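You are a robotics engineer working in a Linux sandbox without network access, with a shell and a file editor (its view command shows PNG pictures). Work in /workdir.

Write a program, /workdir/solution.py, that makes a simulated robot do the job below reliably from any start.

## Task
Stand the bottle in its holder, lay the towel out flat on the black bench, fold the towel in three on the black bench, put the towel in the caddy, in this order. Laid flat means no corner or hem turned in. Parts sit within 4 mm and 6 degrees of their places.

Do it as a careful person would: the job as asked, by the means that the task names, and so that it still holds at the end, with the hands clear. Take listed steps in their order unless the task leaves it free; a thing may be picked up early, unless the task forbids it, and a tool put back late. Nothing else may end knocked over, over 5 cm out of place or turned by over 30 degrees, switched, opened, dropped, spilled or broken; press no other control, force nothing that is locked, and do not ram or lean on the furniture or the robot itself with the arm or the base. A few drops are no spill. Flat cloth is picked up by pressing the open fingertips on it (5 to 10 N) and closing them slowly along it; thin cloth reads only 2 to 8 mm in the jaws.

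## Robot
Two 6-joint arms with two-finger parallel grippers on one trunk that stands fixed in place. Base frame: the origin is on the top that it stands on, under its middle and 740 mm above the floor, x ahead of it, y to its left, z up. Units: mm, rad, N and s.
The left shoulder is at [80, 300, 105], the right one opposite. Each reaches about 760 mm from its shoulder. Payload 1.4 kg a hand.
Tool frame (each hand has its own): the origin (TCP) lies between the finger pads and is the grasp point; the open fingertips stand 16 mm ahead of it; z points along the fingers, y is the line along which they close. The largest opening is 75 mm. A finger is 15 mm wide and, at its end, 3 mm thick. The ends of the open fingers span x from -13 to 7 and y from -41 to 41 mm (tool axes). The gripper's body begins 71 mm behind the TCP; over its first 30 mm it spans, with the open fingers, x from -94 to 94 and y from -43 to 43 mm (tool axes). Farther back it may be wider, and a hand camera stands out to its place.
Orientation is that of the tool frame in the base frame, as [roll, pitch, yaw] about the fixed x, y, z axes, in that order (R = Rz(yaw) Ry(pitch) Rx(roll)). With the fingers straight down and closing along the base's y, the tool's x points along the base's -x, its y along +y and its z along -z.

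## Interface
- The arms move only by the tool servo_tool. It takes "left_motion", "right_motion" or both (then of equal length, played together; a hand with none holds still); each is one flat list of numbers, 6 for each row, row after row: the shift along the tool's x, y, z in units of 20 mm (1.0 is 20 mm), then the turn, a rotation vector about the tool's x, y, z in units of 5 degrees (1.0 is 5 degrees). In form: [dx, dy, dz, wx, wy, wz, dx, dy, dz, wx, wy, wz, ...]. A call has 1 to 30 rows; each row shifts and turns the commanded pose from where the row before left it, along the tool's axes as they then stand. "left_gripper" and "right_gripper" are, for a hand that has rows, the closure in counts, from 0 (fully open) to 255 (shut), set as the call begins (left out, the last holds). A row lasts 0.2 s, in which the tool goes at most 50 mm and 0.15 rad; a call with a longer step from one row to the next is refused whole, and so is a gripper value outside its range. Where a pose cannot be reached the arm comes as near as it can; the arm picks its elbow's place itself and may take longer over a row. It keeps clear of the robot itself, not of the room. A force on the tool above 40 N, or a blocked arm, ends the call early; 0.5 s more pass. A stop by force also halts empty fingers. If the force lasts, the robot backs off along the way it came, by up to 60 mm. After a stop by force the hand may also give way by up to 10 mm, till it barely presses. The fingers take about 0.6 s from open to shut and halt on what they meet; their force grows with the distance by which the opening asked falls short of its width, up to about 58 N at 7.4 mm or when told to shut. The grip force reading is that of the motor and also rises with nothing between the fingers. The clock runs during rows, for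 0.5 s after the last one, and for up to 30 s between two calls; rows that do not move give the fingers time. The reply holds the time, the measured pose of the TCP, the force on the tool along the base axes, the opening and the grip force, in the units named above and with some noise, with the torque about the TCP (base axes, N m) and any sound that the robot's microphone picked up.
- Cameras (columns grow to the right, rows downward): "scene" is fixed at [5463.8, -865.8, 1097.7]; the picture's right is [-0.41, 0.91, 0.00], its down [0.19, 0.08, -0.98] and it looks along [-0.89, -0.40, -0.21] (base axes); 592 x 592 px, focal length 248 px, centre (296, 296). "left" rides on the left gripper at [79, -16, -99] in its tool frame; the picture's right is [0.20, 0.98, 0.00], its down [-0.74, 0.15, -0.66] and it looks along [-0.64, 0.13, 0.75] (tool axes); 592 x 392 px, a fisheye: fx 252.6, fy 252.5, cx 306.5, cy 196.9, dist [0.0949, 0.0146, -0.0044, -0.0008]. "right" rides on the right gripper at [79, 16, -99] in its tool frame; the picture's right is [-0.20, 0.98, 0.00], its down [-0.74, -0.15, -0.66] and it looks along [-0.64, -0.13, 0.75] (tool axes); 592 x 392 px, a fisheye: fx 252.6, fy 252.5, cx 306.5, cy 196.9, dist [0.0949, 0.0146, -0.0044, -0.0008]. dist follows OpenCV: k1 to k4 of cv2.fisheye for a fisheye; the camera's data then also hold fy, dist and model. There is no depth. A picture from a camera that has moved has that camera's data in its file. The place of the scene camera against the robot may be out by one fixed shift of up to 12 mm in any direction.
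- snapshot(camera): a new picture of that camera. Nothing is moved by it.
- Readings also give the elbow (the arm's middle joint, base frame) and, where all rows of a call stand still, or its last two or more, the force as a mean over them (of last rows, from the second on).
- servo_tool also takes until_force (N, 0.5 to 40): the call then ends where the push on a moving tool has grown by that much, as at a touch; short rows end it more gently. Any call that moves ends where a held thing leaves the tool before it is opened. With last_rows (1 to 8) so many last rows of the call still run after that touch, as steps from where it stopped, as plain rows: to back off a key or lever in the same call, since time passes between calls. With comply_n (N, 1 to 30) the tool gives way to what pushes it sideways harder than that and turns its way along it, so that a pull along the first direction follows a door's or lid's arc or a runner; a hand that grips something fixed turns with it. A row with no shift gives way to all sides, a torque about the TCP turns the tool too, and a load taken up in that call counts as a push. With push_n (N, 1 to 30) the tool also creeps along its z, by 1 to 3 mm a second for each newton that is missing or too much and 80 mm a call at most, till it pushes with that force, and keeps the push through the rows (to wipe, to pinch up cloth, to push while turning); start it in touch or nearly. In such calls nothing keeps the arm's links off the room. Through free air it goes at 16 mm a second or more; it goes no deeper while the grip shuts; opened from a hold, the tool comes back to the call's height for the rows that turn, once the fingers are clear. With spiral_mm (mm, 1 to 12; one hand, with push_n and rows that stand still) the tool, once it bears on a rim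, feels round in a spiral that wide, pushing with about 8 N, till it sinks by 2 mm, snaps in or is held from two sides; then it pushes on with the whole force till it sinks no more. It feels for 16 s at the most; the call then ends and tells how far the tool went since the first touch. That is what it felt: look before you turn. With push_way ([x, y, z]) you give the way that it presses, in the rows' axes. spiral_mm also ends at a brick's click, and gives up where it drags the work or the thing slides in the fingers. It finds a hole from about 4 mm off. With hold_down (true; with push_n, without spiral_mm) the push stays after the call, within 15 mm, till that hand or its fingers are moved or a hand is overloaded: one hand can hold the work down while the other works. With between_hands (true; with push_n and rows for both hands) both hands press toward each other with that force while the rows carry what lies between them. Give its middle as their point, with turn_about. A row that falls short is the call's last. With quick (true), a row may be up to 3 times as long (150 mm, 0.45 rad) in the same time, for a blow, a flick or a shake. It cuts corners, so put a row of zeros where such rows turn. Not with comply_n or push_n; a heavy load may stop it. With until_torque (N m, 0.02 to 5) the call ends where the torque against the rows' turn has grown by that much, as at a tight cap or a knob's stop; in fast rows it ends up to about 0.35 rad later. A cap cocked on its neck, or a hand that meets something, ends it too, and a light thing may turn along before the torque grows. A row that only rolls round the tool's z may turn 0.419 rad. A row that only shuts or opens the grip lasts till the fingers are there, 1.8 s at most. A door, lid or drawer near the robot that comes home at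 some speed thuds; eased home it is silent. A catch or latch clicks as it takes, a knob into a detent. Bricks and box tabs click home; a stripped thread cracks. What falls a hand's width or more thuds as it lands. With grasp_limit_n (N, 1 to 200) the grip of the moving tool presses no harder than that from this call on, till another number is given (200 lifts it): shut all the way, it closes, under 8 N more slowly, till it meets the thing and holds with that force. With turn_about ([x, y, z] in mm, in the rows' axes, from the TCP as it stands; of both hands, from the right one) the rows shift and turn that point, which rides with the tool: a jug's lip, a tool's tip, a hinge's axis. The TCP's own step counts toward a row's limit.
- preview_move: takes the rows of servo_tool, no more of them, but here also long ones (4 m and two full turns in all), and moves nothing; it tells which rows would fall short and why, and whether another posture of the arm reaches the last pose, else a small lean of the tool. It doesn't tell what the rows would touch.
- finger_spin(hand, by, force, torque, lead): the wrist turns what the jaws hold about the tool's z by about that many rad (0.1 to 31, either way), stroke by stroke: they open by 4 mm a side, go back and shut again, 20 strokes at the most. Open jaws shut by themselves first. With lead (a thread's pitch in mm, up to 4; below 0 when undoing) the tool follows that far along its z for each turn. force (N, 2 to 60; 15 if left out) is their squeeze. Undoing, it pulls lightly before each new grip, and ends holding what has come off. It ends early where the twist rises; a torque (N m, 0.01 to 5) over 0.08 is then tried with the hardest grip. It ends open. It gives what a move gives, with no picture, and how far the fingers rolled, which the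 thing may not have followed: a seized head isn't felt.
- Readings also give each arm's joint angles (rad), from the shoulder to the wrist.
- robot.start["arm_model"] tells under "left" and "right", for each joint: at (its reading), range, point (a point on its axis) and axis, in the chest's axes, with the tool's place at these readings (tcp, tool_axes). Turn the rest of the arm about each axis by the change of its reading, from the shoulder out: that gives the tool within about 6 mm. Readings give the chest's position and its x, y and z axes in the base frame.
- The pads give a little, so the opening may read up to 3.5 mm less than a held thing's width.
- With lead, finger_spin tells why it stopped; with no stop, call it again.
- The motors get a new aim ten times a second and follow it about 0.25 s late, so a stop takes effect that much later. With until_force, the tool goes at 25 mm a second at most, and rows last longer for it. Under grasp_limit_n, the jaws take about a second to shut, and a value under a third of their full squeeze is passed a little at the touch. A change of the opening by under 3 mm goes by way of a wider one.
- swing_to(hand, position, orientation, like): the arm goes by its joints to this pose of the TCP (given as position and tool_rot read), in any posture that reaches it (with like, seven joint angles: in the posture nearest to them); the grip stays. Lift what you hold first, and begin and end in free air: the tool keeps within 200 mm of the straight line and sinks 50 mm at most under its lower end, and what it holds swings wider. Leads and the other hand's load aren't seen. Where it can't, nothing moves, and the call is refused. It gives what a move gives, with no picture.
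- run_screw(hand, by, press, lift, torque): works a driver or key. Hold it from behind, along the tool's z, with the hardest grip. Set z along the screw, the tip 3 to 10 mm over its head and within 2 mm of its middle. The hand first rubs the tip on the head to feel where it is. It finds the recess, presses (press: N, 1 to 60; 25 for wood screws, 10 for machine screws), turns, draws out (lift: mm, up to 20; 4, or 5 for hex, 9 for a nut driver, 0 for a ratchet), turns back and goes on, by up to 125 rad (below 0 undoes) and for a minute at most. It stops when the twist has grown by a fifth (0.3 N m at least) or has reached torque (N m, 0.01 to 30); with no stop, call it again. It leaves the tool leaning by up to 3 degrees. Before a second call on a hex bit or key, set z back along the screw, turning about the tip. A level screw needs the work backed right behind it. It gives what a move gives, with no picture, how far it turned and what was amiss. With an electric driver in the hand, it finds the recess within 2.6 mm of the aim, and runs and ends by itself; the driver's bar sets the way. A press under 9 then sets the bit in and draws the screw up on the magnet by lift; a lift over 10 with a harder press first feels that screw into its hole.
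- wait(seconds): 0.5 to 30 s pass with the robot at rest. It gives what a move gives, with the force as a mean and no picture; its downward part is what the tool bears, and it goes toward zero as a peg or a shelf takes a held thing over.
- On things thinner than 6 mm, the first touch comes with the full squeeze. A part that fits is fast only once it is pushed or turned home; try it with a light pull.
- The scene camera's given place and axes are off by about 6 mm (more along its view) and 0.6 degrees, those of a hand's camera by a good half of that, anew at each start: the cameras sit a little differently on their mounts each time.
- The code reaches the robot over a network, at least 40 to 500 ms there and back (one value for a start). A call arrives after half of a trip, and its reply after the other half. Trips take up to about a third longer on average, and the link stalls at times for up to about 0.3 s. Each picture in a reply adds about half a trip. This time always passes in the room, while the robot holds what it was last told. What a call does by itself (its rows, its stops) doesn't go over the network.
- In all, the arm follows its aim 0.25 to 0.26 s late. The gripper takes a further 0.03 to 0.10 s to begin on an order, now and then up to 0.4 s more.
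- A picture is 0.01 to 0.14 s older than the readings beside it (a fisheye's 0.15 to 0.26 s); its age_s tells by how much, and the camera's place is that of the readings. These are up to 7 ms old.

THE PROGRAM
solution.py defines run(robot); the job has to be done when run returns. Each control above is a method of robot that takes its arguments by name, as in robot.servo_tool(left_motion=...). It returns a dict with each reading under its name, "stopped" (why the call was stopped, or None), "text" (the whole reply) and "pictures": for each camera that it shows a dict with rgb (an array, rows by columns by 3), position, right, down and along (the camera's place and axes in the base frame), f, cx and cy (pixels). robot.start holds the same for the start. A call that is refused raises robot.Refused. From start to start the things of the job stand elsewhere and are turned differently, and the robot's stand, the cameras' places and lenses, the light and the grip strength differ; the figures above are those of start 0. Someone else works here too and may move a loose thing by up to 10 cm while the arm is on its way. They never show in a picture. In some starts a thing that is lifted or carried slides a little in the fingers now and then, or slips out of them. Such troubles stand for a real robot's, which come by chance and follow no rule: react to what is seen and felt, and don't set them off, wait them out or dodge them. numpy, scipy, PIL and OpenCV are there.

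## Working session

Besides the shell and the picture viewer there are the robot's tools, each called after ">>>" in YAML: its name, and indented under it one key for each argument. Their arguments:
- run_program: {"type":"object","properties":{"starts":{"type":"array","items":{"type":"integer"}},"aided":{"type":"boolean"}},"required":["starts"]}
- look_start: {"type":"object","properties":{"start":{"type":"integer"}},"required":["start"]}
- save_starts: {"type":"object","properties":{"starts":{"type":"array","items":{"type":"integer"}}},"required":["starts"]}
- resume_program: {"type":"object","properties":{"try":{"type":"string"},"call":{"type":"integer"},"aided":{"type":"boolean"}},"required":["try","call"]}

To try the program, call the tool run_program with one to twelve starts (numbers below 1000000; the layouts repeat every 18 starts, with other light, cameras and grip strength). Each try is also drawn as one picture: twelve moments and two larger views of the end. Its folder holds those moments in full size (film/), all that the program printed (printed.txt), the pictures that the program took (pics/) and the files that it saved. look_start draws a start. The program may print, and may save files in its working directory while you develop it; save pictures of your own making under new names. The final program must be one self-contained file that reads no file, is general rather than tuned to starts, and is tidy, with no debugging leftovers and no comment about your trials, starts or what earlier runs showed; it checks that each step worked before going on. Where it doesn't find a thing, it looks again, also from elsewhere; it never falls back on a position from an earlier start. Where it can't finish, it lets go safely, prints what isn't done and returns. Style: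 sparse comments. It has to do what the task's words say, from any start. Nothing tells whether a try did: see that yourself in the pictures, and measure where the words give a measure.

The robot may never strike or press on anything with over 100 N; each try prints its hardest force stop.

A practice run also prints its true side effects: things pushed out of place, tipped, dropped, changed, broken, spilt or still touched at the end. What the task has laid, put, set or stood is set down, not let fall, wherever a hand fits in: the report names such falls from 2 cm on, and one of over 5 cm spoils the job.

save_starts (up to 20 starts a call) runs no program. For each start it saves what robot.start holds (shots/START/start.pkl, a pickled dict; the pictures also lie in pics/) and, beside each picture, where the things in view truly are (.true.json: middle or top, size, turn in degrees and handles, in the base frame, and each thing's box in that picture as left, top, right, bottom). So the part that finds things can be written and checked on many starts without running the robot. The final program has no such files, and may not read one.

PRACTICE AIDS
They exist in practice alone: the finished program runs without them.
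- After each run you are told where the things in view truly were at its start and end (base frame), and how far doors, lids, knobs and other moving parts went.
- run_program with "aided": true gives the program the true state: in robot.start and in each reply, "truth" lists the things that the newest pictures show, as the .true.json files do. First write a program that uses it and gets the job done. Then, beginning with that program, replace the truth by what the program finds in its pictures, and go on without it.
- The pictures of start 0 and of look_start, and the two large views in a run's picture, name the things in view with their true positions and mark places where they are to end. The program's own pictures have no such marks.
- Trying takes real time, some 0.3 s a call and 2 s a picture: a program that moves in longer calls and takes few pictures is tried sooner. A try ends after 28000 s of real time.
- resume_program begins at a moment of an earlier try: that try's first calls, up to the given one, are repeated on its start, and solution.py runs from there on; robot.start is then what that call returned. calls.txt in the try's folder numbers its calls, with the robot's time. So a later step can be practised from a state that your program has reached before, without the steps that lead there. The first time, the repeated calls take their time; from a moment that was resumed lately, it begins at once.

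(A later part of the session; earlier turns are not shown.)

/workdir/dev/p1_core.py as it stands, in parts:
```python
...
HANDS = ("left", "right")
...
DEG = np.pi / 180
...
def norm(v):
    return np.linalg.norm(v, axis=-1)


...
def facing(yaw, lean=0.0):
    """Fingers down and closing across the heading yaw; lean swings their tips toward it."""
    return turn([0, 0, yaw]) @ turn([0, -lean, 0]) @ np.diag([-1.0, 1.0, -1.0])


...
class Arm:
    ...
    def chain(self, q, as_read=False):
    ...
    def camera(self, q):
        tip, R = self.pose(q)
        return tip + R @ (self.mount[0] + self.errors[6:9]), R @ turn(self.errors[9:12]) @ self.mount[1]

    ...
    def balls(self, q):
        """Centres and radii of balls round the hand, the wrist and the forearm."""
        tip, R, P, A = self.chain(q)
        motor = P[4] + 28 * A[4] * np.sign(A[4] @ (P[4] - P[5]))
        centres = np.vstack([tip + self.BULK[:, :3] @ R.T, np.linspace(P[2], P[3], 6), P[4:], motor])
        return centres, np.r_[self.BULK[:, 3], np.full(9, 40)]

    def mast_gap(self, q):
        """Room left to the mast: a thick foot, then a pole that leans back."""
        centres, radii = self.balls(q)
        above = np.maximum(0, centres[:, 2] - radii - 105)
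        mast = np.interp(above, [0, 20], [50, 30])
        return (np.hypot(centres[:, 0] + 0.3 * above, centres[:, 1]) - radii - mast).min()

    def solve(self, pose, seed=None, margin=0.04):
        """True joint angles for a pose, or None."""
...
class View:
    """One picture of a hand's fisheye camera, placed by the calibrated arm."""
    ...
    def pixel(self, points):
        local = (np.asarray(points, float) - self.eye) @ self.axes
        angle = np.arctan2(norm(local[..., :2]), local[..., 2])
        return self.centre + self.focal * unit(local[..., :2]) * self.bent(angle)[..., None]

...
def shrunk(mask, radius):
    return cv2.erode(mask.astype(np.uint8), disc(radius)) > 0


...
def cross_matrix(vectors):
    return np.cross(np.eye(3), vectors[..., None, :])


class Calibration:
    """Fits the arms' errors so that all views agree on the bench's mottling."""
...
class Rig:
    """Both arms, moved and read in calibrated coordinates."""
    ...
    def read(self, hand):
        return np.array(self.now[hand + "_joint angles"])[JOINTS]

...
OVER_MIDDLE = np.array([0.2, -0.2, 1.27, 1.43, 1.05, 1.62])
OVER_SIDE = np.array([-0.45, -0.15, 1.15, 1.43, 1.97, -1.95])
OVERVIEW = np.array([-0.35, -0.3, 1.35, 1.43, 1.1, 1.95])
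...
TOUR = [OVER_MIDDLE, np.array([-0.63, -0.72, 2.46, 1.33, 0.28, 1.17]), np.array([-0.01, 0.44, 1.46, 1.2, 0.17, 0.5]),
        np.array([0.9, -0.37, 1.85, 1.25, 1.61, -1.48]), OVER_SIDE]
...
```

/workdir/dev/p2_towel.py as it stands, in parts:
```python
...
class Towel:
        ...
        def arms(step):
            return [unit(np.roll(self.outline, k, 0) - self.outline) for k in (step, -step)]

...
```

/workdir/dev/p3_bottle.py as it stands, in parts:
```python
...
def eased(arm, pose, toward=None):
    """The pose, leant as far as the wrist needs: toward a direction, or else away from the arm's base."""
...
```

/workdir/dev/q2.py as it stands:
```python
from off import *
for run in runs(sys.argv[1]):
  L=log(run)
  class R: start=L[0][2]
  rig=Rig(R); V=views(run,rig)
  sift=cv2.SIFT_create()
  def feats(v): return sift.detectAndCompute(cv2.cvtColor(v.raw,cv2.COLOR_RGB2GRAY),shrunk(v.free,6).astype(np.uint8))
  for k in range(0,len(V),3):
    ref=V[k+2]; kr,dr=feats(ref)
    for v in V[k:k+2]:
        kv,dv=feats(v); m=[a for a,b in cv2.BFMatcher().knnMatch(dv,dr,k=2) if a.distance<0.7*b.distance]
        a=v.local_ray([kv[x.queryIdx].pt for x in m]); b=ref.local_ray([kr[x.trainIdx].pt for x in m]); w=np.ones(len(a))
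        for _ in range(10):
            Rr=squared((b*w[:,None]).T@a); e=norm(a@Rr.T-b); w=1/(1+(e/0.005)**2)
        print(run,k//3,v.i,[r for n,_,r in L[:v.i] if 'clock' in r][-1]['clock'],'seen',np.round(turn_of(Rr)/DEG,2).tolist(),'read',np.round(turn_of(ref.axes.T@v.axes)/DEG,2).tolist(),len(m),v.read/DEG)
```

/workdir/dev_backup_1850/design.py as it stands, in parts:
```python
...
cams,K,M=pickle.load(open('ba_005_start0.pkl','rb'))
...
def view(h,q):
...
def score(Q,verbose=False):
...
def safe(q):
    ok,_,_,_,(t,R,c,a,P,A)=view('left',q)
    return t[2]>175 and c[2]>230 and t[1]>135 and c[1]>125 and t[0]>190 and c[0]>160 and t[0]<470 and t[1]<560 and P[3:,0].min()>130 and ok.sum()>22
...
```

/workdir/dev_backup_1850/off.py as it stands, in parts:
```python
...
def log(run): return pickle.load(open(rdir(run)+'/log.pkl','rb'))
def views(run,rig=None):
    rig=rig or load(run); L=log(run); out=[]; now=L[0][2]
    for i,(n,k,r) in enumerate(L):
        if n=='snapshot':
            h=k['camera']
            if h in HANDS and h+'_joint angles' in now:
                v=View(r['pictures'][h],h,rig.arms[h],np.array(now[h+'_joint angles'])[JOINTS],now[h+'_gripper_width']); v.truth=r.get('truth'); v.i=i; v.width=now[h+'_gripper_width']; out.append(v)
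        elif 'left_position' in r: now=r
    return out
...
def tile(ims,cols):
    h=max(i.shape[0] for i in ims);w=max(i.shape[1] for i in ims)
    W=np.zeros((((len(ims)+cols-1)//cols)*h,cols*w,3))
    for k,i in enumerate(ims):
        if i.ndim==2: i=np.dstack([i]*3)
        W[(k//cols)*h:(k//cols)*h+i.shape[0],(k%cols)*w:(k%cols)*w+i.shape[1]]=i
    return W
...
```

```bash
cd /workdir/dev; python3 q2.py 081; cat ../runs/081_start105/notes.txt; cat view_search.py | head -70
```

```text
081_start105 0 5 7.5 seen [-0.14, 0.67, -1.5] read [0.0, 0.64, -0.73] 49 [-35.7 -41.2 139.1  76.4  45.7  66. ]
081_start105 0 7 9.1 seen [0.0, 0.02, -0.0] read [0.0, 0.0, 0.0] 66 [-35.7 -41.2 139.1  76.4  45.7  67. ]
081_start105 1 12 20.0 seen [-0.37, -1.6, -4.42] read [0.13, -0.44, -0.49] 43 [-35.7 -41.5 139.2  77.5  30.7  66.2]
081_start105 1 14 21.6 seen [0.0, -0.04, 0.0] read [0.0, 0.0, 0.0] 60 [-35.7 -41.5 139.2  76.2  30.7  67.4]
081_start105 2 19 32.6 seen [-0.55, -2.16, -5.74] read [0.07, -0.21, -0.28] 57 [-36.  -41.1 138.8  78.   22.7  65.5]
081_start105 2 21 34.2 seen [-0.02, 1.67, -2.8] read [0.03, 0.3, -0.54] 83 [-36.  -41.1 138.8  77.4  22.7  65.5]
081_start105 3 26 44.7 seen [-0.51, -3.27, -3.22] read [0.04, -0.05, -0.24] 202 [-35.7 -41.4 138.6  56.3  16.6  66. ]
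081_start105 3 28 46.3 seen [-0.31, -1.23, -0.99] read [0.04, -0.09, -0.21] 249 [-35.7 -41.4 138.6  56.4  16.6  66. ]
081_start105 4 33 56.6 seen [-0.87, -4.33, -4.26] read [0.07, -0.39, -0.02] 226 [-35.8 -40.9 112.4  78.2  16.7  65.5]
081_start105 4 35 58.2 seen [-0.55, -1.37, -2.25] read [0.06, -0.24, -0.11] 260 [-35.8 -41.1 112.4  78.2  16.7  65.5]
081_start105 5 40 70.0 seen [-1.28, 0.47, -3.93] read [-0.25, -0.5, -0.1] 112 [-39.3 -11.5 142.1  67.4  16.4  87.3]
081_start105 5 42 71.6 seen [-0.04, 0.5, -0.74] read [0.01, 0.21, -0.19] 121 [-39.3 -12.1 142.1  66.1  16.2  88.5]
081_start105 6 47 84.9 seen [-0.3, 0.53, -1.6] read [-0.03, 0.2, -0.49] 80 [-39.3 -11.5 142.2  66.7  25.7  87.3]
081_start105 6 49 86.5 seen [0.01, -0.0, -0.02] read [0.0, 0.0, 0.0] 123 [-39.3 -11.5 142.2  66.3  25.7  88.2]
081_start105 7 54 98.6 seen [-0.96, -1.56, -5.72] read [0.06, -0.25, -0.13] 91 [-35.8 -41.2 138.7  77.4  16.9  66.5]
081_start105 7 56 100.2 seen [-0.44, 1.5, -4.56] read [0.04, -0.01, -0.29] 111 [-35.8 -41.6 138.7  77.5  16.9  66.5]
#5 t=7.5 0 0 [-35.7 -41.2 139.1  76.4  45.7  66. ] [-0.2, -1.6, 2.7] [-0.06, 0.08, 0.02]
#7 t=9.1 0 1 [-35.7 -41.2 139.1  76.4  45.7  67. ] [-0.7, -2.0, 0.5] [-0.1, 0.05, 0.03]
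#9 t=11.2 0 1.5 [-35.7 -41.2 139.1  76.4  45.7  67. ] [-1.3, -2.2, 1.5] [-0.05, 0.05, 0.07]
#12 t=20.0 1 0 [-35.7 -41.5 139.2  77.5  30.7  66.2] [-1.7, -0.4, 0.5] [-0.04, 0.05, 0.01]
#14 t=21.6 1 1 [-35.7 -41.5 139.2  76.2  30.7  67.4] [-0.2, -0.3, 0.1] [-0.05, 0.09, 0.03]
#16 t=23.8 1 1.5 [-35.7 -41.5 139.2  76.2  30.7  67.4] [-0.6, 0.0, 1.1] [-0.02, 0.06, 0.06]
#19 t=32.6 2 0 [-36.  -41.1 138.8  78.   22.7  65.5] [-0.5, -1.1, 2.2] [-0.05, 0.07, 0.03]
#21 t=34.2 2 1 [-36.  -41.1 138.8  77.4  22.7  65.5] [0.1, -1.5, 1.6] [-0.07, 0.06, 0.0]
#23 t=36.3 2 1.5 [-36.  -41.2 138.8  77.2  22.7  66.4] [0.3, -1.1, 2.0] [-0.06, 0.05, 0.04]
#26 t=44.7 3 0 [-35.7 -41.4 138.6  56.3  16.6  66. ] [0.4, -2.2, 2.2] [-0.08, 0.06, 0.01]
#28 t=46.3 3 1 [-35.7 -41.4 138.6  56.4  16.6  66. ] [0.6, -1.6, 2.5] [-0.04, 0.07, -0.01]
#30 t=48.4 3 1.5 [-35.7 -41.4 138.7  55.5  16.6  66.8] [0.2, -2.5, 3.2] [-0.03, 0.06, -0.02]
#33 t=56.6 4 0 [-35.8 -40.9 112.4  78.2  16.7  65.5] [-0.8, -0.6, 2.6] [-0.05, 0.06, 0.01]
#35 t=58.2 4 1 [-35.8 -41.1 112.4  78.2  16.7  65.5] [-1.2, -2.0, 2.4] [-0.05, 0.04, 0.01]
#37 t=60.4 4 1.5 [-35.8 -41.2 112.4  77.4  16.7  66.3] [-0.6, -2.6, 2.7] [-0.03, 0.05, 0.01]
#40 t=70.0 5 0 [-39.3 -11.5 142.1  67.4  16.4  87.3] [1.1, -3.1, -1.1] [-0.07, 0.08, 0.01]
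#42 t=71.6 5 1 [-39.3 -12.1 142.1  66.1  16.2  88.5] [0.2, -2.7, 1.2] [-0.12, 0.03, 0.04]
#44 t=73.7 5 1.5 [-39.3 -12.1 142.2  66.1  16.2  88.7] [0.3, -3.0, -0.2] [-0.07, 0.07, 0.08]
#47 t=84.9 6 0 [-39.3 -11.5 142.2  66.7  25.7  87.3] [0.9, -2.1, -1.0] [-0.07, 0.05, 0.07]
#49 t=86.5 6 1 [-39.3 -11.5 142.2  66.3  25.7  88.2] [0.6, -2.7, -0.8] [-0.03, 0.06, 0.04]
#51 t=88.6 6 1.5 [-39.3 -11.5 142.2  66.3  25.7  88.2] [1.0, -2.5, -0.5] [-0.05, 0.05, 0.06]
#54 t=98.6 7 0 [-35.8 -41.2 138.7  77.4  16.9  66.5] [0.6, -2.7, 1.7] [-0.06, 0.03, 0.03]
#56 t=100.2 7 1 [-35.8 -41.6 138.7  77.5  16.9  66.5] [0.0, -1.2, 1.5] [-0.05, 0.08, 0.04]
#58 t=102.4 7 1.5 [-35.8 -41.6 138.8  76.7  16.9  67.4] [-0.5, -1.1, 2.4] [-0.06, 0.1, -0.01]
#58 t=102.4 MARK end
#58 t=102.4 real time in calls 218
from kin import *
d=pickle.load(open('../shots/0/start.pkl','rb'))
k=Kin(d['arm_model']['left'])
cp=np.array([79,-16,-99.]); C=np.array([[0.20,0.98,0],[-.74,.15,-.66],[-.64,.13,.75]]).T
C=Rot.from_matrix(C).as_matrix()
def proj(P,t,R):
    c=t+R@cp; Q=(P-c)@(R@C)
    r=np.hypot(Q[:,0],Q[:,1]); th=np.arctan2(r,Q[:,2]); D=[0.0949,0.0146,-0.0044,-0.0008]
    td=th*(1+D[0]*th**2+D[1]*th**4+D[2]*th**6+D[3]*th**8)
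    td[th>1.4]=10
    return 306.5+252.6*td*Q[:,0]/r,196.9+252.6*td*Q[:,1]/r,c
import cv2
def vis(u,v):
    ok=(u>5)&(u<587)&(v>3)&(v<388)&(np.hypot(u-306,v-197)<300)
    g=(v>300)&(u>140)&(u<480)
    f1=(v>145)&(u<243)&(u>240-(v-145)*1.0)
    f2=(v>168)&(u>360)&(u<385+(v-168)*0.7)
    return ok&~g&~f1&~f2
rng=np.random.default_rng(0)
def search(xs,ys,name):
    X,Y=np.meshgrid(xs,ys); P=np.c_[X.ravel(),Y.ravel(),0*X.ravel()]
    def sc(q):
        t,R=k.fk(q)
        if t[2]<170: return -1
        u,v,c=proj(P,t,R)
        D=c-P; dist=np.linalg.norm(D,axis=1)
        w=D[:,2]/dist
        return np.mean(vis(u,v)*w**1.5)
    best=[]
    lo,hi=k.lim[:,0]+0.08,k.lim[:,1]-0.08
    for i in range(6000):
        q=rng.uniform(lo,hi); q[0]=rng.uniform(-1.5,1.5); q[3]=rng.uniform(0.8,hi[3])
        best.append((sc(q),q))
    best.sort(key=lambda a:-a[0])
    for s,q in best[:5]:
        for i in range(1200):
            q2=np.clip(q+rng.normal(size=6)*0.1*rng.random(),lo,hi); s2=sc(q2)
            if s2>s: s,q=s2,q2
        t,R=k.fk(q); u,v,c=proj(P,t,R)
        print(name,round(s,3),vis(u,v).mean().round(2),q.round(2),t.round(),c.round(),(R@C)[:,2].round(2),R[:,2].round(2))
search(np.linspace(50,450,11),np.linspace(-220,220,11),'towel')
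search(np.linspace(90,490,11),np.linspace(450,750,11),'caddy')
```

```bash
cd /workdir/dev; cat design.py; cat > q2.py <<'E'
from off import *
run=sys.argv[1]
L=log(run)
class R: start=L[0][2]
for drop in ((7,9),(5,7,9)):
    rig=Rig(R); V=[v for k,v in enumerate(views(run,rig)[:12]) if k not in drop]
    c=Calibration(V)
    print('agreed',c.agreed,'links',len(c.links),'pairs',sum(len(l[2]) for l in c.links))
    for h in HANDS:
        e=rig.arms[h].errors; print('  ',h,e[:6]/DEG,e[6:9],e[9:12]/DEG,e[12:15],e[15:]/DEG)
    print([(sum(len(l[2]) for l in c.links if k in l[:2]),round(abs(v.play).max()/DEG,1)) for k,v in enumerate(V)])
E
python3 q2.py 078_start105; cat p2_sight.py
```

```text
from ana import *
cams,K,M=pickle.load(open('ba_005_start0.pkl','rb'))
c0={h:[c for c in cams if c.h==h][0] for h in K}
MT={h:(c.tR.T@(c.p0-c.tp),c.tR.T@c.R0) for h,c in c0.items()}
vis={h:LENS&~gripmask(h) for h in K}
X,Y=np.meshgrid(np.arange(-60,420,45.),np.arange(-330,331,45.)); PT=np.c_[X.ravel(),Y.ravel(),0*X.ravel()]
PT=PT[~((PT[:,0]>170)&(abs(PT[:,1])<100))&(np.hypot(PT[:,0],PT[:,1])>90)&(np.hypot(PT[:,0]-60,abs(PT[:,1])-300)>90)]
def view(h,q):
    t,R,P,A=K[h].fk(q,True); c=c0[h]; c.p=t+R@MT[h][0]; c.R=R@MT[h][1]
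    uv=c.proj(PT); D=PT-c.p; d=np.linalg.norm(D,axis=1)
    ok=(uv[:,0]>8)&(uv[:,0]<584)&(uv[:,1]>8)&(uv[:,1]<384)&(d*d/c.p[2]<900); ok[ok]=vis[h][uv[ok,1].astype(int),uv[ok,0].astype(int)]
    J=np.vstack([np.cross(A,c.p-P).T*D2R,A.T*D2R]); Jm=np.block([[R,np.zeros((3,3))],[np.zeros((3,3)),R*D2R]])
    G=np.zeros((len(PT),2,6))
    for k in range(3):
        e=np.eye(3)[k]; dd=np.tile(e,(len(PT),1)); G[:,:,k]=(dd-D*dd[:,2:]/D[:,2:])[:,:2]
        dd=np.cross(e,D); G[:,:,3+k]=(dd-D*dd[:,2:]/D[:,2:])[:,:2]
    return ok,G,J,Jm,(t,R,c.p.copy(),c.R[:,2].copy(),P,A)
def tcpJ(h,p,R):
    q,e=K[h].ik(np.array(p,float),R); t,R,P,A=K[h].fk(q,True); return np.cross(A,t-P).T*D2R
WK=[tcpJ('left',p,R) for p,R in [([120,150,16],ori(-60)),([380,150,16],ori(0)),([250,-150,90],ori(-70,40)),([350,680,100],ori(55,40)),([350,680,100],ori(55,40)),([250,0,16],ori(-90))]]
def score(Q,verbose=False):
    V=[(h,view(h,q)) for h in K for q in Q]; n=len(V); N=24+6*n
    H=np.diag(1/np.r_[np.tile([1.5]*6+[3,3,3,.4,.4,.4],2),[0.13]*(6*n)]**2)
    A=np.zeros((n,len(PT),2,N)); W=np.zeros((n,len(PT)))
    for i,(h,(ok,G,J,Jm,_)) in enumerate(V):
        o=0 if h=='left' else 12
        A[i,:,:,o:o+6]=G@J; A[i,:,:,o+6:o+12]=G@Jm; A[i,:,:,24+6*i:30+6*i]=G@J; W[i]=ok/0.8**2
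    mean=(A*W[...,None,None]).sum(0)/(W.sum(0)+1e-9)[:,None,None]
    B=((A-mean)*np.sqrt(W)[...,None,None]).reshape(-1,N); C=np.linalg.inv(H+B.T@B)[:6,:6]
    e=[np.sqrt(np.diag(J@C@J.T)) for J in WK]
    if verbose: print(np.array(e),np.sqrt(np.diag(C)),(W>0).sum(1))
    return np.sqrt(np.mean(np.square(e)))
def safe(q):
    ok,_,_,_,(t,R,c,a,P,A)=view('left',q)
    return t[2]>175 and c[2]>230 and t[1]>135 and c[1]>125 and t[0]>190 and c[0]>160 and t[0]<470 and t[1]<560 and P[3:,0].min()>130 and ok.sum()>22
if __name__=='__main__':
  rng=np.random.default_rng(0); lo,hi=K['left'].lim[:,0]+0.1,K['left'].lim[:,1]-0.1
  def rnd():
    while True:
        q=rng.uniform(lo,hi); q[0]=rng.uniform(-1,1); q[3]=rng.uniform(0.3,1.43)
        if safe(q): return q
  fixed=[np.array([0.2,-0.2,1.27,1.43,1.05,1.62]),np.array([-0.45,-0.15,1.15,1.43,1.97,-1.95])]
  for n in (2,3,4):
    Q=[rnd() for i in range(n)]; s=score(fixed+Q)
    for it in range(1500):
        Q2=[q.copy() for q in Q]; i=rng.integers(n)
        Q2[i]=rnd() if rng.random()<0.2 else np.clip(Q2[i]+rng.normal(size=6)*0.15*rng.random(),lo,hi)
        if not safe(Q2[i]): continue
        s2=score(fixed+Q2)
        if s2<s: Q,s=Q2,s2
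    print(n,s); score(fixed+Q,True)
    for q in fixed+Q: v=view('left',q)[4]; print(list(q.round(2).tolist()),v[0].round(),v[2].round(),v[3])
agreed 715 links 39 pairs 737
   left [ 2.1  0.1 -1.   1.4  0.4 -2.8] [2.9 0.5 7.2] [ 0.  -0.3  0.2] [-2.9  1.4 -1.5] [-0.3 -0.8 -0.2]
   right [-2.2 -1.8  0.4  8.6 -2.1 -2. ] [-4.9  2.1  1.9] [-0.  -0.3 -0.2] [ 2.9 -1.4 -2. ] [ 0.   1.3 -0.2]
[(253, np.float64(0.1)), (38, np.float64(0.1)), (186, np.float64(0.1)), (142, np.float64(0.2)), (67, np.float64(0.1)), (96, np.float64(0.2)), (190, np.float64(0.1)), (66, np.float64(0.1)), (219, np.float64(0.0)), (217, np.float64(0.1))]
agreed 621 links 32 pairs 647
   left [ 1.6  0.2 -1.1  1.4  0.4 -2.9] [3.3 0.3 7.1] [-0.  -0.3  0.2] [-2.   2.7 -0.4] [-0.3 -0.7 -0.2]
   right [-1.3 -1.3  2.1  6.4 -1.9 -1.7] [ 0.7 -0.5 -2.4] [-0.3 -0.4 -0.1] [ 2.  -2.7  0.9] [ 0.2  1.3 -0.1]
[(240, np.float64(0.1)), (41, np.float64(0.0)), (173, np.float64(0.2)), (133, np.float64(0.2)), (62, np.float64(0.1)), (187, np.float64(0.1)), (61, np.float64(0.1)), (203, np.float64(0.1)), (194, np.float64(0.1))]


# ---------------------------------------------------------------- finding the hard things

BOTTLE_RADIUS, CAP_HEIGHT = 21.0, 99.0
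RIM, FLOOR, HOLDER_INNER, HOLDER_OUTER = 42.0, 4.0, 23.0, 27.0
CADDY_HALF, HOLDER_PLACE, DIVIDER, BAY = np.array([173.5, 108.5]), np.array([40.0, 80.0]), 48.0, -30.0


def channels(rgb):
    return np.moveaxis(np.asarray(rgb, np.float32), -1, 0)


def blueness(rgb):
    r, _, b = channels(rgb)
    return (b - r) / (b + 25)


def orangeness(rgb):
    r, g, b = channels(rgb)
    return np.minimum(r - b, 2.6 * np.minimum(g - b, r - g)) / (r + 20)


def redness(rgb):
    r, g, b = channels(rgb)
    return (r - np.maximum(g, b) - 0.5 * abs(g - b)) / (r + 15)


def red_in_fingers(view):
    tip, R = view.arm.pose(view.q)
    round_tip = tip + grid(-12, 13, -12, 13, 3.0, 6.0) @ R.T
    return np.mean(redness(view.sample(view.rgb, round_tip)) > 0.36) > 0.3


def blobs(mask, least):
    """The (column, row) pixels of each connected patch."""
    count, labels, stats, _ = cv2.connectedComponentsWithStats(mask.astype(np.uint8))
    return [np.argwhere(labels == k)[:, ::-1] for k in range(1, count) if stats[k, cv2.CC_STAT_AREA] >= least]


def solid_angle(view, pixels):
    ray = view.local_ray(pixels)
    return norm(np.cross(view.local_ray(pixels + [1, 0]) - ray, view.local_ray(pixels + [0, 1]) - ray)).sum()


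def on_bench(point):
    return -200 < point[0] < 700 and abs(point[1]) < 850


def best_fit(score, start, spread, rounds=12, count=300):
    """Random search that narrows down, from coarse to fine edges. Gives the values and their score."""
    rng = np.random.default_rng(0)
    mean, scatter = np.array(start, float), np.diag(np.square(spread) + 1e-9)
    for blunt in np.geomspace(3, 0.8, rounds):
        tries = mean + rng.standard_normal((count, len(mean))) @ np.linalg.cholesky(scatter).T
        top = tries[np.argsort(score(tries, blunt))[-count // 12:]]
        mean, scatter = top.mean(0), 0.7 * np.cov(top.T) + 0.3 * scatter
    return mean, score(mean[None], 1.5)[0]


class Bottle:
    """The bottle's foot and axis, fitted to its edges in one picture."""

    # Edge points as (height, radius, angle from the side facing the camera, the way into the blue).
    RINGS = np.array([(z, r, a * DEG, into)
                      for z, r, into in ((62.5, 21, 1), (69.3, 21, -1), (92, 11.3, 1), (0.7, 19, 0))
                      for a in range(-48, 49, 12)])
    FLANKS = np.array([(z, r, side, into) for side in (-1, 1) for r, into, heights in
                       ((21, 0, range(6, 50, 5)), (11.3, 1, range(94, 105, 2))) for z in heights])

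    def __init__(self, view, foot, axis, freedom):
        """freedom: rows of (shift of the foot, change of the axis) along which the guess may be out."""
        self.view, self.guess, self.freedom = view, np.r_[foot, axis], np.array(freedom, float)
        smooth = blur(view.rgb, 0.7)
        self.image = np.dstack([np.log(smooth + 8), np.clip(blueness(smooth), 0.1, 0.5) / 0.4])
        values, self.strength = best_fit(self.score, np.zeros(len(freedom)), np.ones(len(freedom)))
        pose = self.guess + values @ self.freedom
        self.foot, self.axis = pose[:3], unit(pose[3:])

    def stands(self):
        return self.axis[2] > 0.97

    def edges(self, poses, blunt):
        foot, axis = poses[:, None, :3], unit(poses[:, None, 3:])
        side = np.cross(axis, self.view.eye - foot)
        front, graze = np.cross(unit(side), axis), np.arccos(np.minimum(self.FLANKS[:, 1] / norm(side), 1))
        spec = np.vstack([self.RINGS, self.FLANKS])
        angle = np.hstack([np.tile(self.RINGS[:, 2], (len(poses), 1)), self.FLANKS[:, 2] * graze])[..., None]
        out = front * np.cos(angle) + unit(side) * np.sin(angle)
        points = foot + axis * spec[:, :1] + out * spec[:, 1:2]
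        ring = (np.arange(len(spec)) < len(self.RINGS))[:, None]
        inward = np.where(ring, axis * np.where(spec[:, 3:] < 0, -1, 1), -out) * blunt
        return points + inward, points - inward, spec[:, 3] != 0

    def score(self, values, blunt):
        inside, outside, blue = self.edges(self.guess + values @ self.freedom, blunt)
        step = self.view.sample(self.image, inside) - self.view.sample(self.image, outside)
        fits = np.where(blue, step[..., 3], 0.7 * np.tanh(norm(step[..., :3]) * 1.5))
        return fits.mean(1) - 0.002 * np.sum(values ** 2, 1)


def caps(view):
    """Rays to blue patches that could be the bottle's cap, with their distance judged by size."""
    mask = (blueness(blur(view.rgb, 0.7)) > 0.4) & view.lens
    found = []
    for pixels in blobs(grown(shrunk(mask, 1), 1), 25):
        spread = np.linalg.eigvalsh(np.cov(pixels.T))
        if spread[1] < 4 * spread[0] and len(pixels) > 0.85 * 4 * np.pi * np.sqrt(spread.prod()):
            found.append((unit(view.ray(pixels).mean(0)), np.sqrt(420 / solid_angle(view, pixels))))
    return found


def cap_at(view, ray, distance, height):
    """The point of the ray that suits both the cap's size and its height, or None."""
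    gains = np.array([ray[2] / 4, 8 / distance])
    aims = np.array([(height - view.eye[2]) / 4, 8])
    reach = gains @ aims / (gains @ gains)
    cap = view.eye + ray * reach
    return cap if on_bench(cap) and norm(gains * reach - aims) < 3 else None


def standing_bottle(view, floor=0.0, expected=None):
    places = [cap_at(view, ray, distance, floor + CAP_HEIGHT) for ray, distance in caps(view)] + [expected]
    found = [Bottle(view, at(p, floor), UP, np.eye(6)[:3] * [[5], [5], [1]]) for p in places if p is not None]
    least = 0.19 if expected is None else 0.33
    return max((b for b in found if b.strength > least), key=lambda b: b.strength, default=None)


def fallen_bottle(view, expected=None):
    """The bottle if it lies on the bench or leans on something."""
    guesses = [(expected.foot, expected.axis)] if expected else []
    white = blur(np.log(view.rgb.min(2) + 8), 1.5)
    for ray, distance in caps(view):
        for tilt in (90 * DEG, 58 * DEG):
            cap = cap_at(view, ray, distance, BOTTLE_RADIUS * np.sin(tilt) + CAP_HEIGHT * np.cos(tilt))
            if cap is not None:
                axes = np.array([at(way(yaw * DEG) * np.sin(tilt), np.cos(tilt)) for yaw in range(0, 360, 6)])
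                axis = axes[view.sample(white, cap - axes[:, None] * np.arange(45, 90, 5)[:, None]).mean(1).argmax()]
                guesses.append((cap - axis * CAP_HEIGHT, axis))
    found = []
    for foot, axis in guesses:
        side, still = unit(np.cross(UP, axis)), np.zeros(3)
        sight = view.eye - foot
        up = np.cross(axis, side) * (0.01 if axis[2] < 0.15 else 0.12)
        found.append(Bottle(view, foot, axis, [(6, 0, 0, 0, 0, 0), (0, 6, 0, 0, 0, 0), np.r_[unit(sight) * 2, still],
                                               np.r_[-side * 10, side * 0.1], np.r_[still, up]]))
    return max((b for b in found if b.strength > 0.3 and b.axis[2] < 0.8), key=lambda b: b.strength, default=None)


def bottle_in(view, expected=None):
    """The bottle on the bench in one picture, standing or fallen, or None."""
    upright = expected and expected.stands()
    standing = standing_bottle(view, 0, expected.foot if upright else None)
    fallen = fallen_bottle(view, None if upright else expected)
    return fallen if fallen and (not standing or fallen.strength > standing.strength + 0.08) else standing


def consensus(sightings, within):
    """The weighted middle of the largest cluster of (place, weight), or None."""
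    if not sightings:
        return None
    places, weights = (np.array(column) for column in zip(*sightings))
    close = norm(places[:, None] - places) < within
    best = close[np.argmax(close.sum(1) + weights / weights.sum())]
    return np.average(places[best], 0, weights[best])


def trust(view, point):
    sight = point - view.eye
    return (sight[2] / (sight @ sight)) ** 2


def holder_in(view):
    """The middle of the holder's rim in one picture, or None."""
    smooth = blur(view.rgb, 0.6)
    orange = np.clip((orangeness(smooth) - 0.15) / 0.45, 0, 1)
    angles = np.arange(0, 360, 8) * DEG
    out = np.stack([np.cos(angles), np.sin(angles), 0 * angles], -1)

    def score(centres, blunt):
        beyond = unit(centres[0, :2] - view.eye[:2]) @ out[:, :2].T
        ways = np.vstack([out[beyond > -0.3], -out[beyond < -0.2]])
        edge = centres[:, None] + np.vstack([out[beyond > -0.3] * HOLDER_OUTER, out[beyond < -0.2] * HOLDER_INNER])
        step = view.sample(orange, edge - ways * blunt) - view.sample(orange, edge + ways * blunt)
        return step.mean(1) - 0.002 * (centres[:, 2] - RIM) ** 2

    found = [(None, 0.25)]
    for pixels in blobs(grown((orange > 0.7) & view.lens, 1), 40):
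        points = view.ground(pixels, RIM)[:, :2]
        ahead = unit(points.mean(0) - view.eye[:2])
        across = np.array([-ahead[1], ahead[0]])
        middle = ahead * (np.max(points @ ahead) - HOLDER_OUTER) + across * np.mean(points @ across)
        if on_bench(middle) and 40 < np.ptp(points @ across) < 75:
            found.append(best_fit(score, at(middle, RIM), [5, 5, 1.5]))
    return max(found, key=lambda fit: fit[1])[0]


def find_bottle(views):
    """The standing bottle, at the place on which most views agree, or None."""
    bottles = [bottle for bottle in map(standing_bottle, views) if bottle]
    if not bottles:
        return None
    bottles[0].foot = at(consensus([(b.foot[:2], trust(b.view, b.foot)) for b in bottles], 20), 0)
    return bottles[0]


def find_holder(views):
    rims = [(holder_in(view), view) for view in views]
    return consensus([(rim[:2], trust(view, rim)) for rim, view in rims if rim is not None], 15)


def towel_points(views):
    plane = grid(-60, 640, -420, 421, 4.0, 8.0)
    seen = sum(view.sample(view.free, plane) for view in views)
    red = sum(view.sample(view.free & (redness(view.rgb) > 0.33), plane) for view in views)
    return plane[red > 0.5 * seen + 0.1][:, :2]


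class Caddy:
    """The caddy's pose, from the bright top edges of its walls."""

    def __init__(self, view, holder):
        plane = grid(holder[0] - 330, holder[0] + 330, holder[1] - 330, holder[1] + 330, 1.0, RIM - 2)
        level = np.log(view.sample(view.rgb.mean(2), plane) + 10)
        ridges = np.clip(blur(level, 1.5) - blur(level, 5), -0.1, 0.1) * shrunk(view.sample(view.free, plane) > 0.99, 5)
        t = np.linspace(-1, 1, 60)[:, None]
        walls = np.vstack([t * [CADDY_HALF[0], 0] + [0, y] for y in (-CADDY_HALF[1], DIVIDER, CADDY_HALF[1])]
                          + [t * [0, CADDY_HALF[1]] + [x, 0] for x in (-CADDY_HALF[0], CADDY_HALF[0])])

        def best(yaws, shifts):
            fits = []
            for yaw in yaws:
                R = turn(UP * yaw)[:2, :2]
                cells = (walls - HOLDER_PLACE) @ R.T + shifts[:, None] + 330
                scores = cv2.remap(ridges, cells[..., ::-1].astype(np.float32), None, cv2.INTER_LINEAR).mean(1)
                fits.append((scores.max(), yaw, holder + shifts[scores.argmax()] - R @ HOLDER_PLACE))
            return max(fits, key=lambda fit: fit[0])

        yaw = best(np.arange(0, 360, 1.5) * DEG, grid(-9, 10, -9, 10, 3)[..., :2].reshape(-1, 2))[1]
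        self.strength, yaw, centre = best(yaw + np.arange(-2, 2.1, 0.25) * DEG,
                                          grid(-10, 11, -10, 11, 1)[..., :2].reshape(-1, 2))
        self.view, self.holder, self.bay = view, holder, centre + BAY * way(yaw + np.pi / 2)
        self.axes = np.array([way(wrapped(yaw, np.pi) + k * np.pi / 2) for k in (0, 1)])  # along the bay, and across


def bench_front(views):
    """How far ahead the black bench reaches."""
    strip = grid(250, 760, -220, 220, 2.0)
    off, seen = np.zeros(len(strip)), np.zeros(len(strip))
    for view in views:
        colours = view.sample(view.rgb, strip)
        shown = (view.sample(view.free, strip) > 0.99) & (redness(colours) < 0.25)
        if shown[:60].sum() > 500:
            level = np.median(colours[:60][shown[:60]].mean(1))
            off += np.sum(shown & (colours.mean(2) > 1.45 * level), 1)
            seen += shown.sum(1)
    beyond = np.convolve(off > 0.6 * seen, np.ones(7), "same") >= 4
    return strip[np.argmax(beyond) if beyond.any() else -1, 0, 0]
```

```bash
cd /workdir/dev; cat > design2.py <<'E'
from design import *
fixed=[np.array([0.2,-0.2,1.27,1.43,1.05,1.62]),np.array([-0.45,-0.15,1.15,1.43,1.97,-1.95]),np.array([-0.35, -0.3, 1.35, 1.43, 1.1, 1.95])]
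old=[np.array([-0.63, -0.72, 2.46, 1.33, 0.28, 1.17]), np.array([-0.01, 0.44, 1.46, 1.2, 0.17, 0.5]),np.array([0.9, -0.37, 1.85, 1.25, 1.61, -1.48])]
np.set_printoptions(precision=2,suppress=True)
print('old',score(fixed+old,True))
rng=np.random.default_rng(int(sys.argv[1])); lo,hi=K['left'].lim[:,0]+0.12,K['left'].lim[:,1]-0.12
lo[4],hi[4]=0.85,2.29; hi[3]=1.36
def rnd():
    while True:
        q=rng.uniform(lo,hi); q[0]=rng.uniform(-1,1); q[3]=rng.uniform(0.3,1.36)
        if safe(q): return q
for n in (3,4):
    Q=[rnd() for i in range(n)]; s=score(fixed+Q)
    for it in range(2000):
        Q2=[q.copy() for q in Q]; i=rng.integers(n)
        Q2[i]=rnd() if rng.random()<0.2 else np.clip(Q2[i]+rng.normal(size=6)*0.15*rng.random(),lo,hi)
        if not safe(Q2[i]): continue
        s2=score(fixed+Q2)
        if s2<s: Q,s=Q2,s2
    print(n,s); score(fixed+Q,True)
    for q in Q: v=view('left',q)[4]; print(list(q.round(2).tolist()),v[0].round(),v[2].round(),v[3])
E
export OMP_NUM_THREADS=1 OPENBLAS_NUM_THREADS=1; (time python3 design2.py 0 > d0.txt 2>&1 &) ; time python3 design2.py 1 > d1.txt 2>&1; sleep 8; cat d0.txt d1.txt
```

```text
Traceback (most recent call last):
  File "/workdir/dev/design2.py", line 1, in <module>
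    from design import *
  File "/workdir/dev/design.py", line 2, in <module>
    cams,K,M=pickle.load(open('ba_005_start0.pkl','rb'))
                         ~~~~^^^^^^^^^^^^^^^^^^^^^^^^^^
FileNotFoundError: [Errno 2] No such file or directory: 'ba_005_start0.pkl'
Traceback (most recent call last):
  File "/workdir/dev/design2.py", line 1, in <module>
    from design import *
  File "/workdir/dev/design.py", line 2, in <module>
    cams,K,M=pickle.load(open('ba_005_start0.pkl','rb'))
                         ~~~~^^^^^^^^^^^^^^^^^^^^^^^^^^
FileNotFoundError: [Errno 2] No such file or directory: 'ba_005_start0.pkl'
real	0m0.499s
user	0m0.399s
sys	0m0.044s

real	0m0.525s
user	0m0.401s
sys	0m0.066s
```

```bash
cd /workdir/dev; cat > design2.py <<'E'
from off import *
np.set_printoptions(precision=2,suppress=True)
L=log('079_start105')
class R0: start=L[0][2]
rig=Rig(R0); V0={h:View(R0.start['pictures'][h],h,rig.arms[h],rig.read(h),75) for h in HANDS}
FREE={h:shrunk(V0[h].free,8) for h in HANDS}
X,Y=np.meshgrid(np.arange(-60,420,45.),np.arange(-330,331,45.)); PT=np.c_[X.ravel(),Y.ravel(),0*X.ravel()]
PT=PT[~((PT[:,0]>170)&(abs(PT[:,1])<100))&(np.hypot(PT[:,0],PT[:,1])>90)&(np.hypot(PT[:,0]-60,abs(PT[:,1])-300)>90)]
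from functools import lru_cache
@lru_cache(200)
def view(h,q):
    q=np.array(q); v=V0[h]; arm=v.arm; v.q=q; v.eye,v.axes=arm.camera(q); t,R,P,A=arm.chain(q)
    uv=v.pixel(PT); D=PT-v.eye; d=norm(D)
    ok=(uv[:,0]>8)&(uv[:,0]<584)&(uv[:,1]>8)&(uv[:,1]<384)&(d*d/v.eye[2]<900); ok[ok]=FREE[h][uv[ok,1].astype(int),uv[ok,0].astype(int)]
    J=np.vstack([np.cross(A,v.eye-P).T,A.T]); base=np.eye(6); base[:3,3:]=-cross_matrix(v.eye-P[0])
    G=np.zeros((len(PT),2,6))
    for k in range(3):
        e=np.eye(3)[k]; dd=np.tile(e,(len(PT),1)); G[:,:,k]=(dd-D*dd[:,2:]/D[:,2:])[:,:2]
        dd=np.cross(e,D); G[:,:,3+k]=(dd-D*dd[:,2:]/D[:,2:])[:,:2]
    return ok,G@np.hstack([J,np.kron(np.eye(2),R),base]),G@J,t,v.eye.copy(),P
def tipJ(p,R):
    arm=rig.arms['left']; q=arm.solve(eased(arm,(np.array(p,float),R))); t,R,P,A=arm.chain(q)
    return np.hstack([np.cross(A,t-P).T,np.zeros((3,6)),np.eye(3),-cross_matrix(t-P[0])])
WK=[tipJ(p,facing(y*DEG,l*DEG)) for p,y,l in [([160,135,0],-90,8),([440,135,0],-90,8),([250,-150,70],-70,40),([350,680,80],55,40),([200,600,0],0,0),([250,0,0],-90,10)]]
def score(Q,verbose=False):
    V=[(h,view(h,tuple(q))) for h in HANDS for q in Q]; n=len(V); N=36+6*n
    H=np.diag(np.r_[Calibration.SPREAD,Calibration.SPREAD,[0.13*DEG]*(6*n)]**-2.0)
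    A=np.zeros((n,len(PT),2,N)); W=np.zeros((n,len(PT)))
    for i,(h,(ok,E,P,*_)) in enumerate(V):
        o=18*HANDS.index(h); A[i,:,:,o:o+18]=E; A[i,:,:,36+6*i:42+6*i]=P; W[i]=ok/0.8**2
    mean=np.einsum('npij,np->pij',A,W)/(W.sum(0)+1e-9)[:,None,None]
    sel=W>0; B=((A[sel]-mean[np.nonzero(sel)[1]])*np.sqrt(W[sel])[:,None,None]).reshape(-1,N); C=np.linalg.inv(H+B.T@B)
    # error of the fingertips against where the overview sees that place
    ok,E,_,_,eye,_=view('left',tuple(OVERVIEW)); e=[]
    for J,p in zip(WK,([160,135],[440,135],[250,-150],None,None,[250,0])):
        J=J.copy()
        if p is None: ok2,E2=view('left',tuple(OVER_SIDE))[:2]; J[:2]-=E2[np.argmin(norm(PT[:,:2]-[300,330]))]
        else: J[:2]-=E[np.argmin(norm(PT[:,:2]-p))]
        e.append(np.sqrt(np.diag(J@C[:18,:18]@J.T)))
    if verbose: print(np.array(e),np.sqrt(np.diag(C))[:6]/DEG,(W>0).sum(1))
    return np.sqrt(np.mean(np.square(e)))
def safe(q):
    ok,_,_,t,c,P=view('left',tuple(q)); cen,rad=rig.arms['left'].balls(q)
    return (cen[:,2]-rad).min()>150 and (cen[:,1]-rad).min()>75 and t[0]>170 and t[0]<470 and t[1]<560 and rig.arms['left'].mast_gap(q)>60 and ok.sum()>22
if __name__=='__main__':
  fixed=[OVER_MIDDLE,OVER_SIDE,OVERVIEW]
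  print('old',score(TOUR+[OVERVIEW],True),[safe(q) for q in TOUR])
  rng=np.random.default_rng(int(sys.argv[1])); lo,hi=rig.arms['left'].limits[:,0]+0.16,rig.arms['left'].limits[:,1]-0.16
  lo[4],hi[4]=0.85,2.29; hi[3]=1.36; hi[2]=2.5; lo[1]=-0.8
  def rnd():
    while True:
        q=rng.uniform(lo,hi); q[0]=rng.uniform(-1,1); q[3]=rng.uniform(0.0,1.36)
        if safe(q): return q
  for n in (3,4):
    Q=[rnd() for i in range(n)]; s=score(fixed+Q)
    for it in range(2500):
        Q2=[q.copy() for q in Q]; i=rng.integers(n)
        Q2[i]=rnd() if rng.random()<0.15 else np.clip(Q2[i]+rng.normal(size=6)*0.15*rng.random(),lo,hi)
        if not safe(Q2[i]): continue
        s2=score(fixed+Q2)
        if s2<s: Q,s=Q2,s2
    print(n,s); score(fixed+Q,True)
    for q in Q: v=view('left',tuple(q)); print(list(q.round(2).tolist()),v[3].round(),v[4].round())
E
export OMP_NUM_THREADS=1 OPENBLAS_NUM_THREADS=1; (python3 design2.py 0 > d0.txt 2>&1 &) ; time python3 design2.py 1 > d1.txt 2>&1; sleep 5; cat d0.txt d1.txt
```

```text
[[1.29 1.42 1.08]
 [1.27 1.27 1.21]
 [1.53 1.59 1.53]
 [3.54 1.11 1.81]
 [2.91 1.46 1.52]
 [1.42 1.66 1.21]] [0.66 0.16 0.31 0.24 0.15 0.39] [56 49 28 46 12 51 62 45 28 48 13 55]
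old 1.7147952228363514 [np.True_, np.True_, np.True_, np.False_, np.False_]
3 1.6132564846347177
[[0.97 1.29 1.05]
 [1.12 1.24 1.07]
 [1.23 1.74 1.38]
 [3.47 1.14 1.62]
 [2.83 1.45 1.31]
 [1.05 1.64 1.08]] [0.66 0.2  0.35 0.28 0.13 0.39] [56 12 51 48 28 51 62 13 55 43 25 47]
[0.06, 0.07, 1.88, 1.34, 0.85, 1.32] [301. 133. 155.] [319. 149. 294.]
[0.28, -0.02, 1.68, 1.35, 0.92, -1.87] [336. 140. 167.] [375. 267. 212.]
[1.65, -0.8, 2.42, 0.9, 2.29, -1.37] [198. 111. 183.] [185. 217. 275.]
4 1.4532882153037894
[[0.83 1.14 0.85]
 [0.91 1.07 0.91]
 [1.02 1.45 1.16]
 [3.4  0.93 1.28]
 [2.74 1.28 1.03]
 [0.89 1.45 0.92]] [0.65 0.15 0.27 0.21 0.09 0.38] [56 12 51 52 45 69 40 62 13 55 49 47 71 37]
[0.22, -0.06, 1.99, 1.15, 0.85, 1.55] [284.  92. 158.] [294. 107. 298.]
[1.14, -0.8, 1.52, 1.12, 1.98, 1.71] [173. 135. 451.] [ 40. 147. 496.]
[1.85, -0.69, 2.38, 1.36, 2.29, -1.79] [171. 135. 157.] [159. 150. 297.]
[-0.6, -0.8, 2.18, 1.32, 0.85, -1.88] [254. 325. 183.] [171. 433. 218.]
[[1.29 1.42 1.08]
 [1.27 1.27 1.21]
 [1.53 1.59 1.53]
 [3.54 1.11 1.81]
 [2.91 1.46 1.52]
 [1.42 1.66 1.21]] [0.66 0.16 0.31 0.24 0.15 0.39] [56 49 28 46 12 51 62 45 28 48 13 55]
old 1.7147952228363514 [np.True_, np.True_, np.True_, np.False_, np.False_]
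3 1.5966969414800762
[[0.96 1.26 1.11]
 [1.19 1.17 1.14]
 [1.21 1.68 1.42]
 [3.45 1.04 1.54]
 [2.81 1.38 1.28]
 [1.06 1.6  1.14]] [0.66 0.19 0.35 0.28 0.11 0.39] [56 12 51 46 34 41 62 13 55 43 34 39]
[0.14, 0.13, 1.8, 1.34, 0.85, 1.43] [312. 111. 156.] [336. 124. 294.]
[-0.25, -0.6, 2.06, 1.36, 0.91, -1.8] [267. 273. 181.] [223. 400. 222.]
[1.84, -0.64, 2.26, 1.35, 2.29, -0.96] [170. 149. 176.] [157. 233. 287.]
4 1.526591348398269
[[0.88 1.18 1.02]
 [1.   1.16 1.12]
 [1.1  1.53 1.25]
 [3.42 1.08 1.42]
 [2.76 1.35 1.18]
 [0.96 1.49 1.06]] [0.66 0.19 0.29 0.21 0.12 0.39] [56 12 51 49 33 57 62 62 13 55 45 32 53 65]
[0.9, -0.45, 1.96, 1.36, 1.25, -1.76] [185. 115. 168.] [259. 203. 249.]
[-0.54, -0.8, 1.22, 1.36, 0.85, 1.9] [189. 201. 512.] [ 73. 160. 580.]
[0.21, -0.05, 2.03, 0.77, 0.85, 1.9] [359.  81. 163.] [351. 108. 301.]
[1.84, -0.8, 2.01, 1.31, 2.29, -1.54] [170. 121. 283.] [178. 219. 384.]
real	1m34.492s
user	1m31.925s
sys	0m0.080s
```

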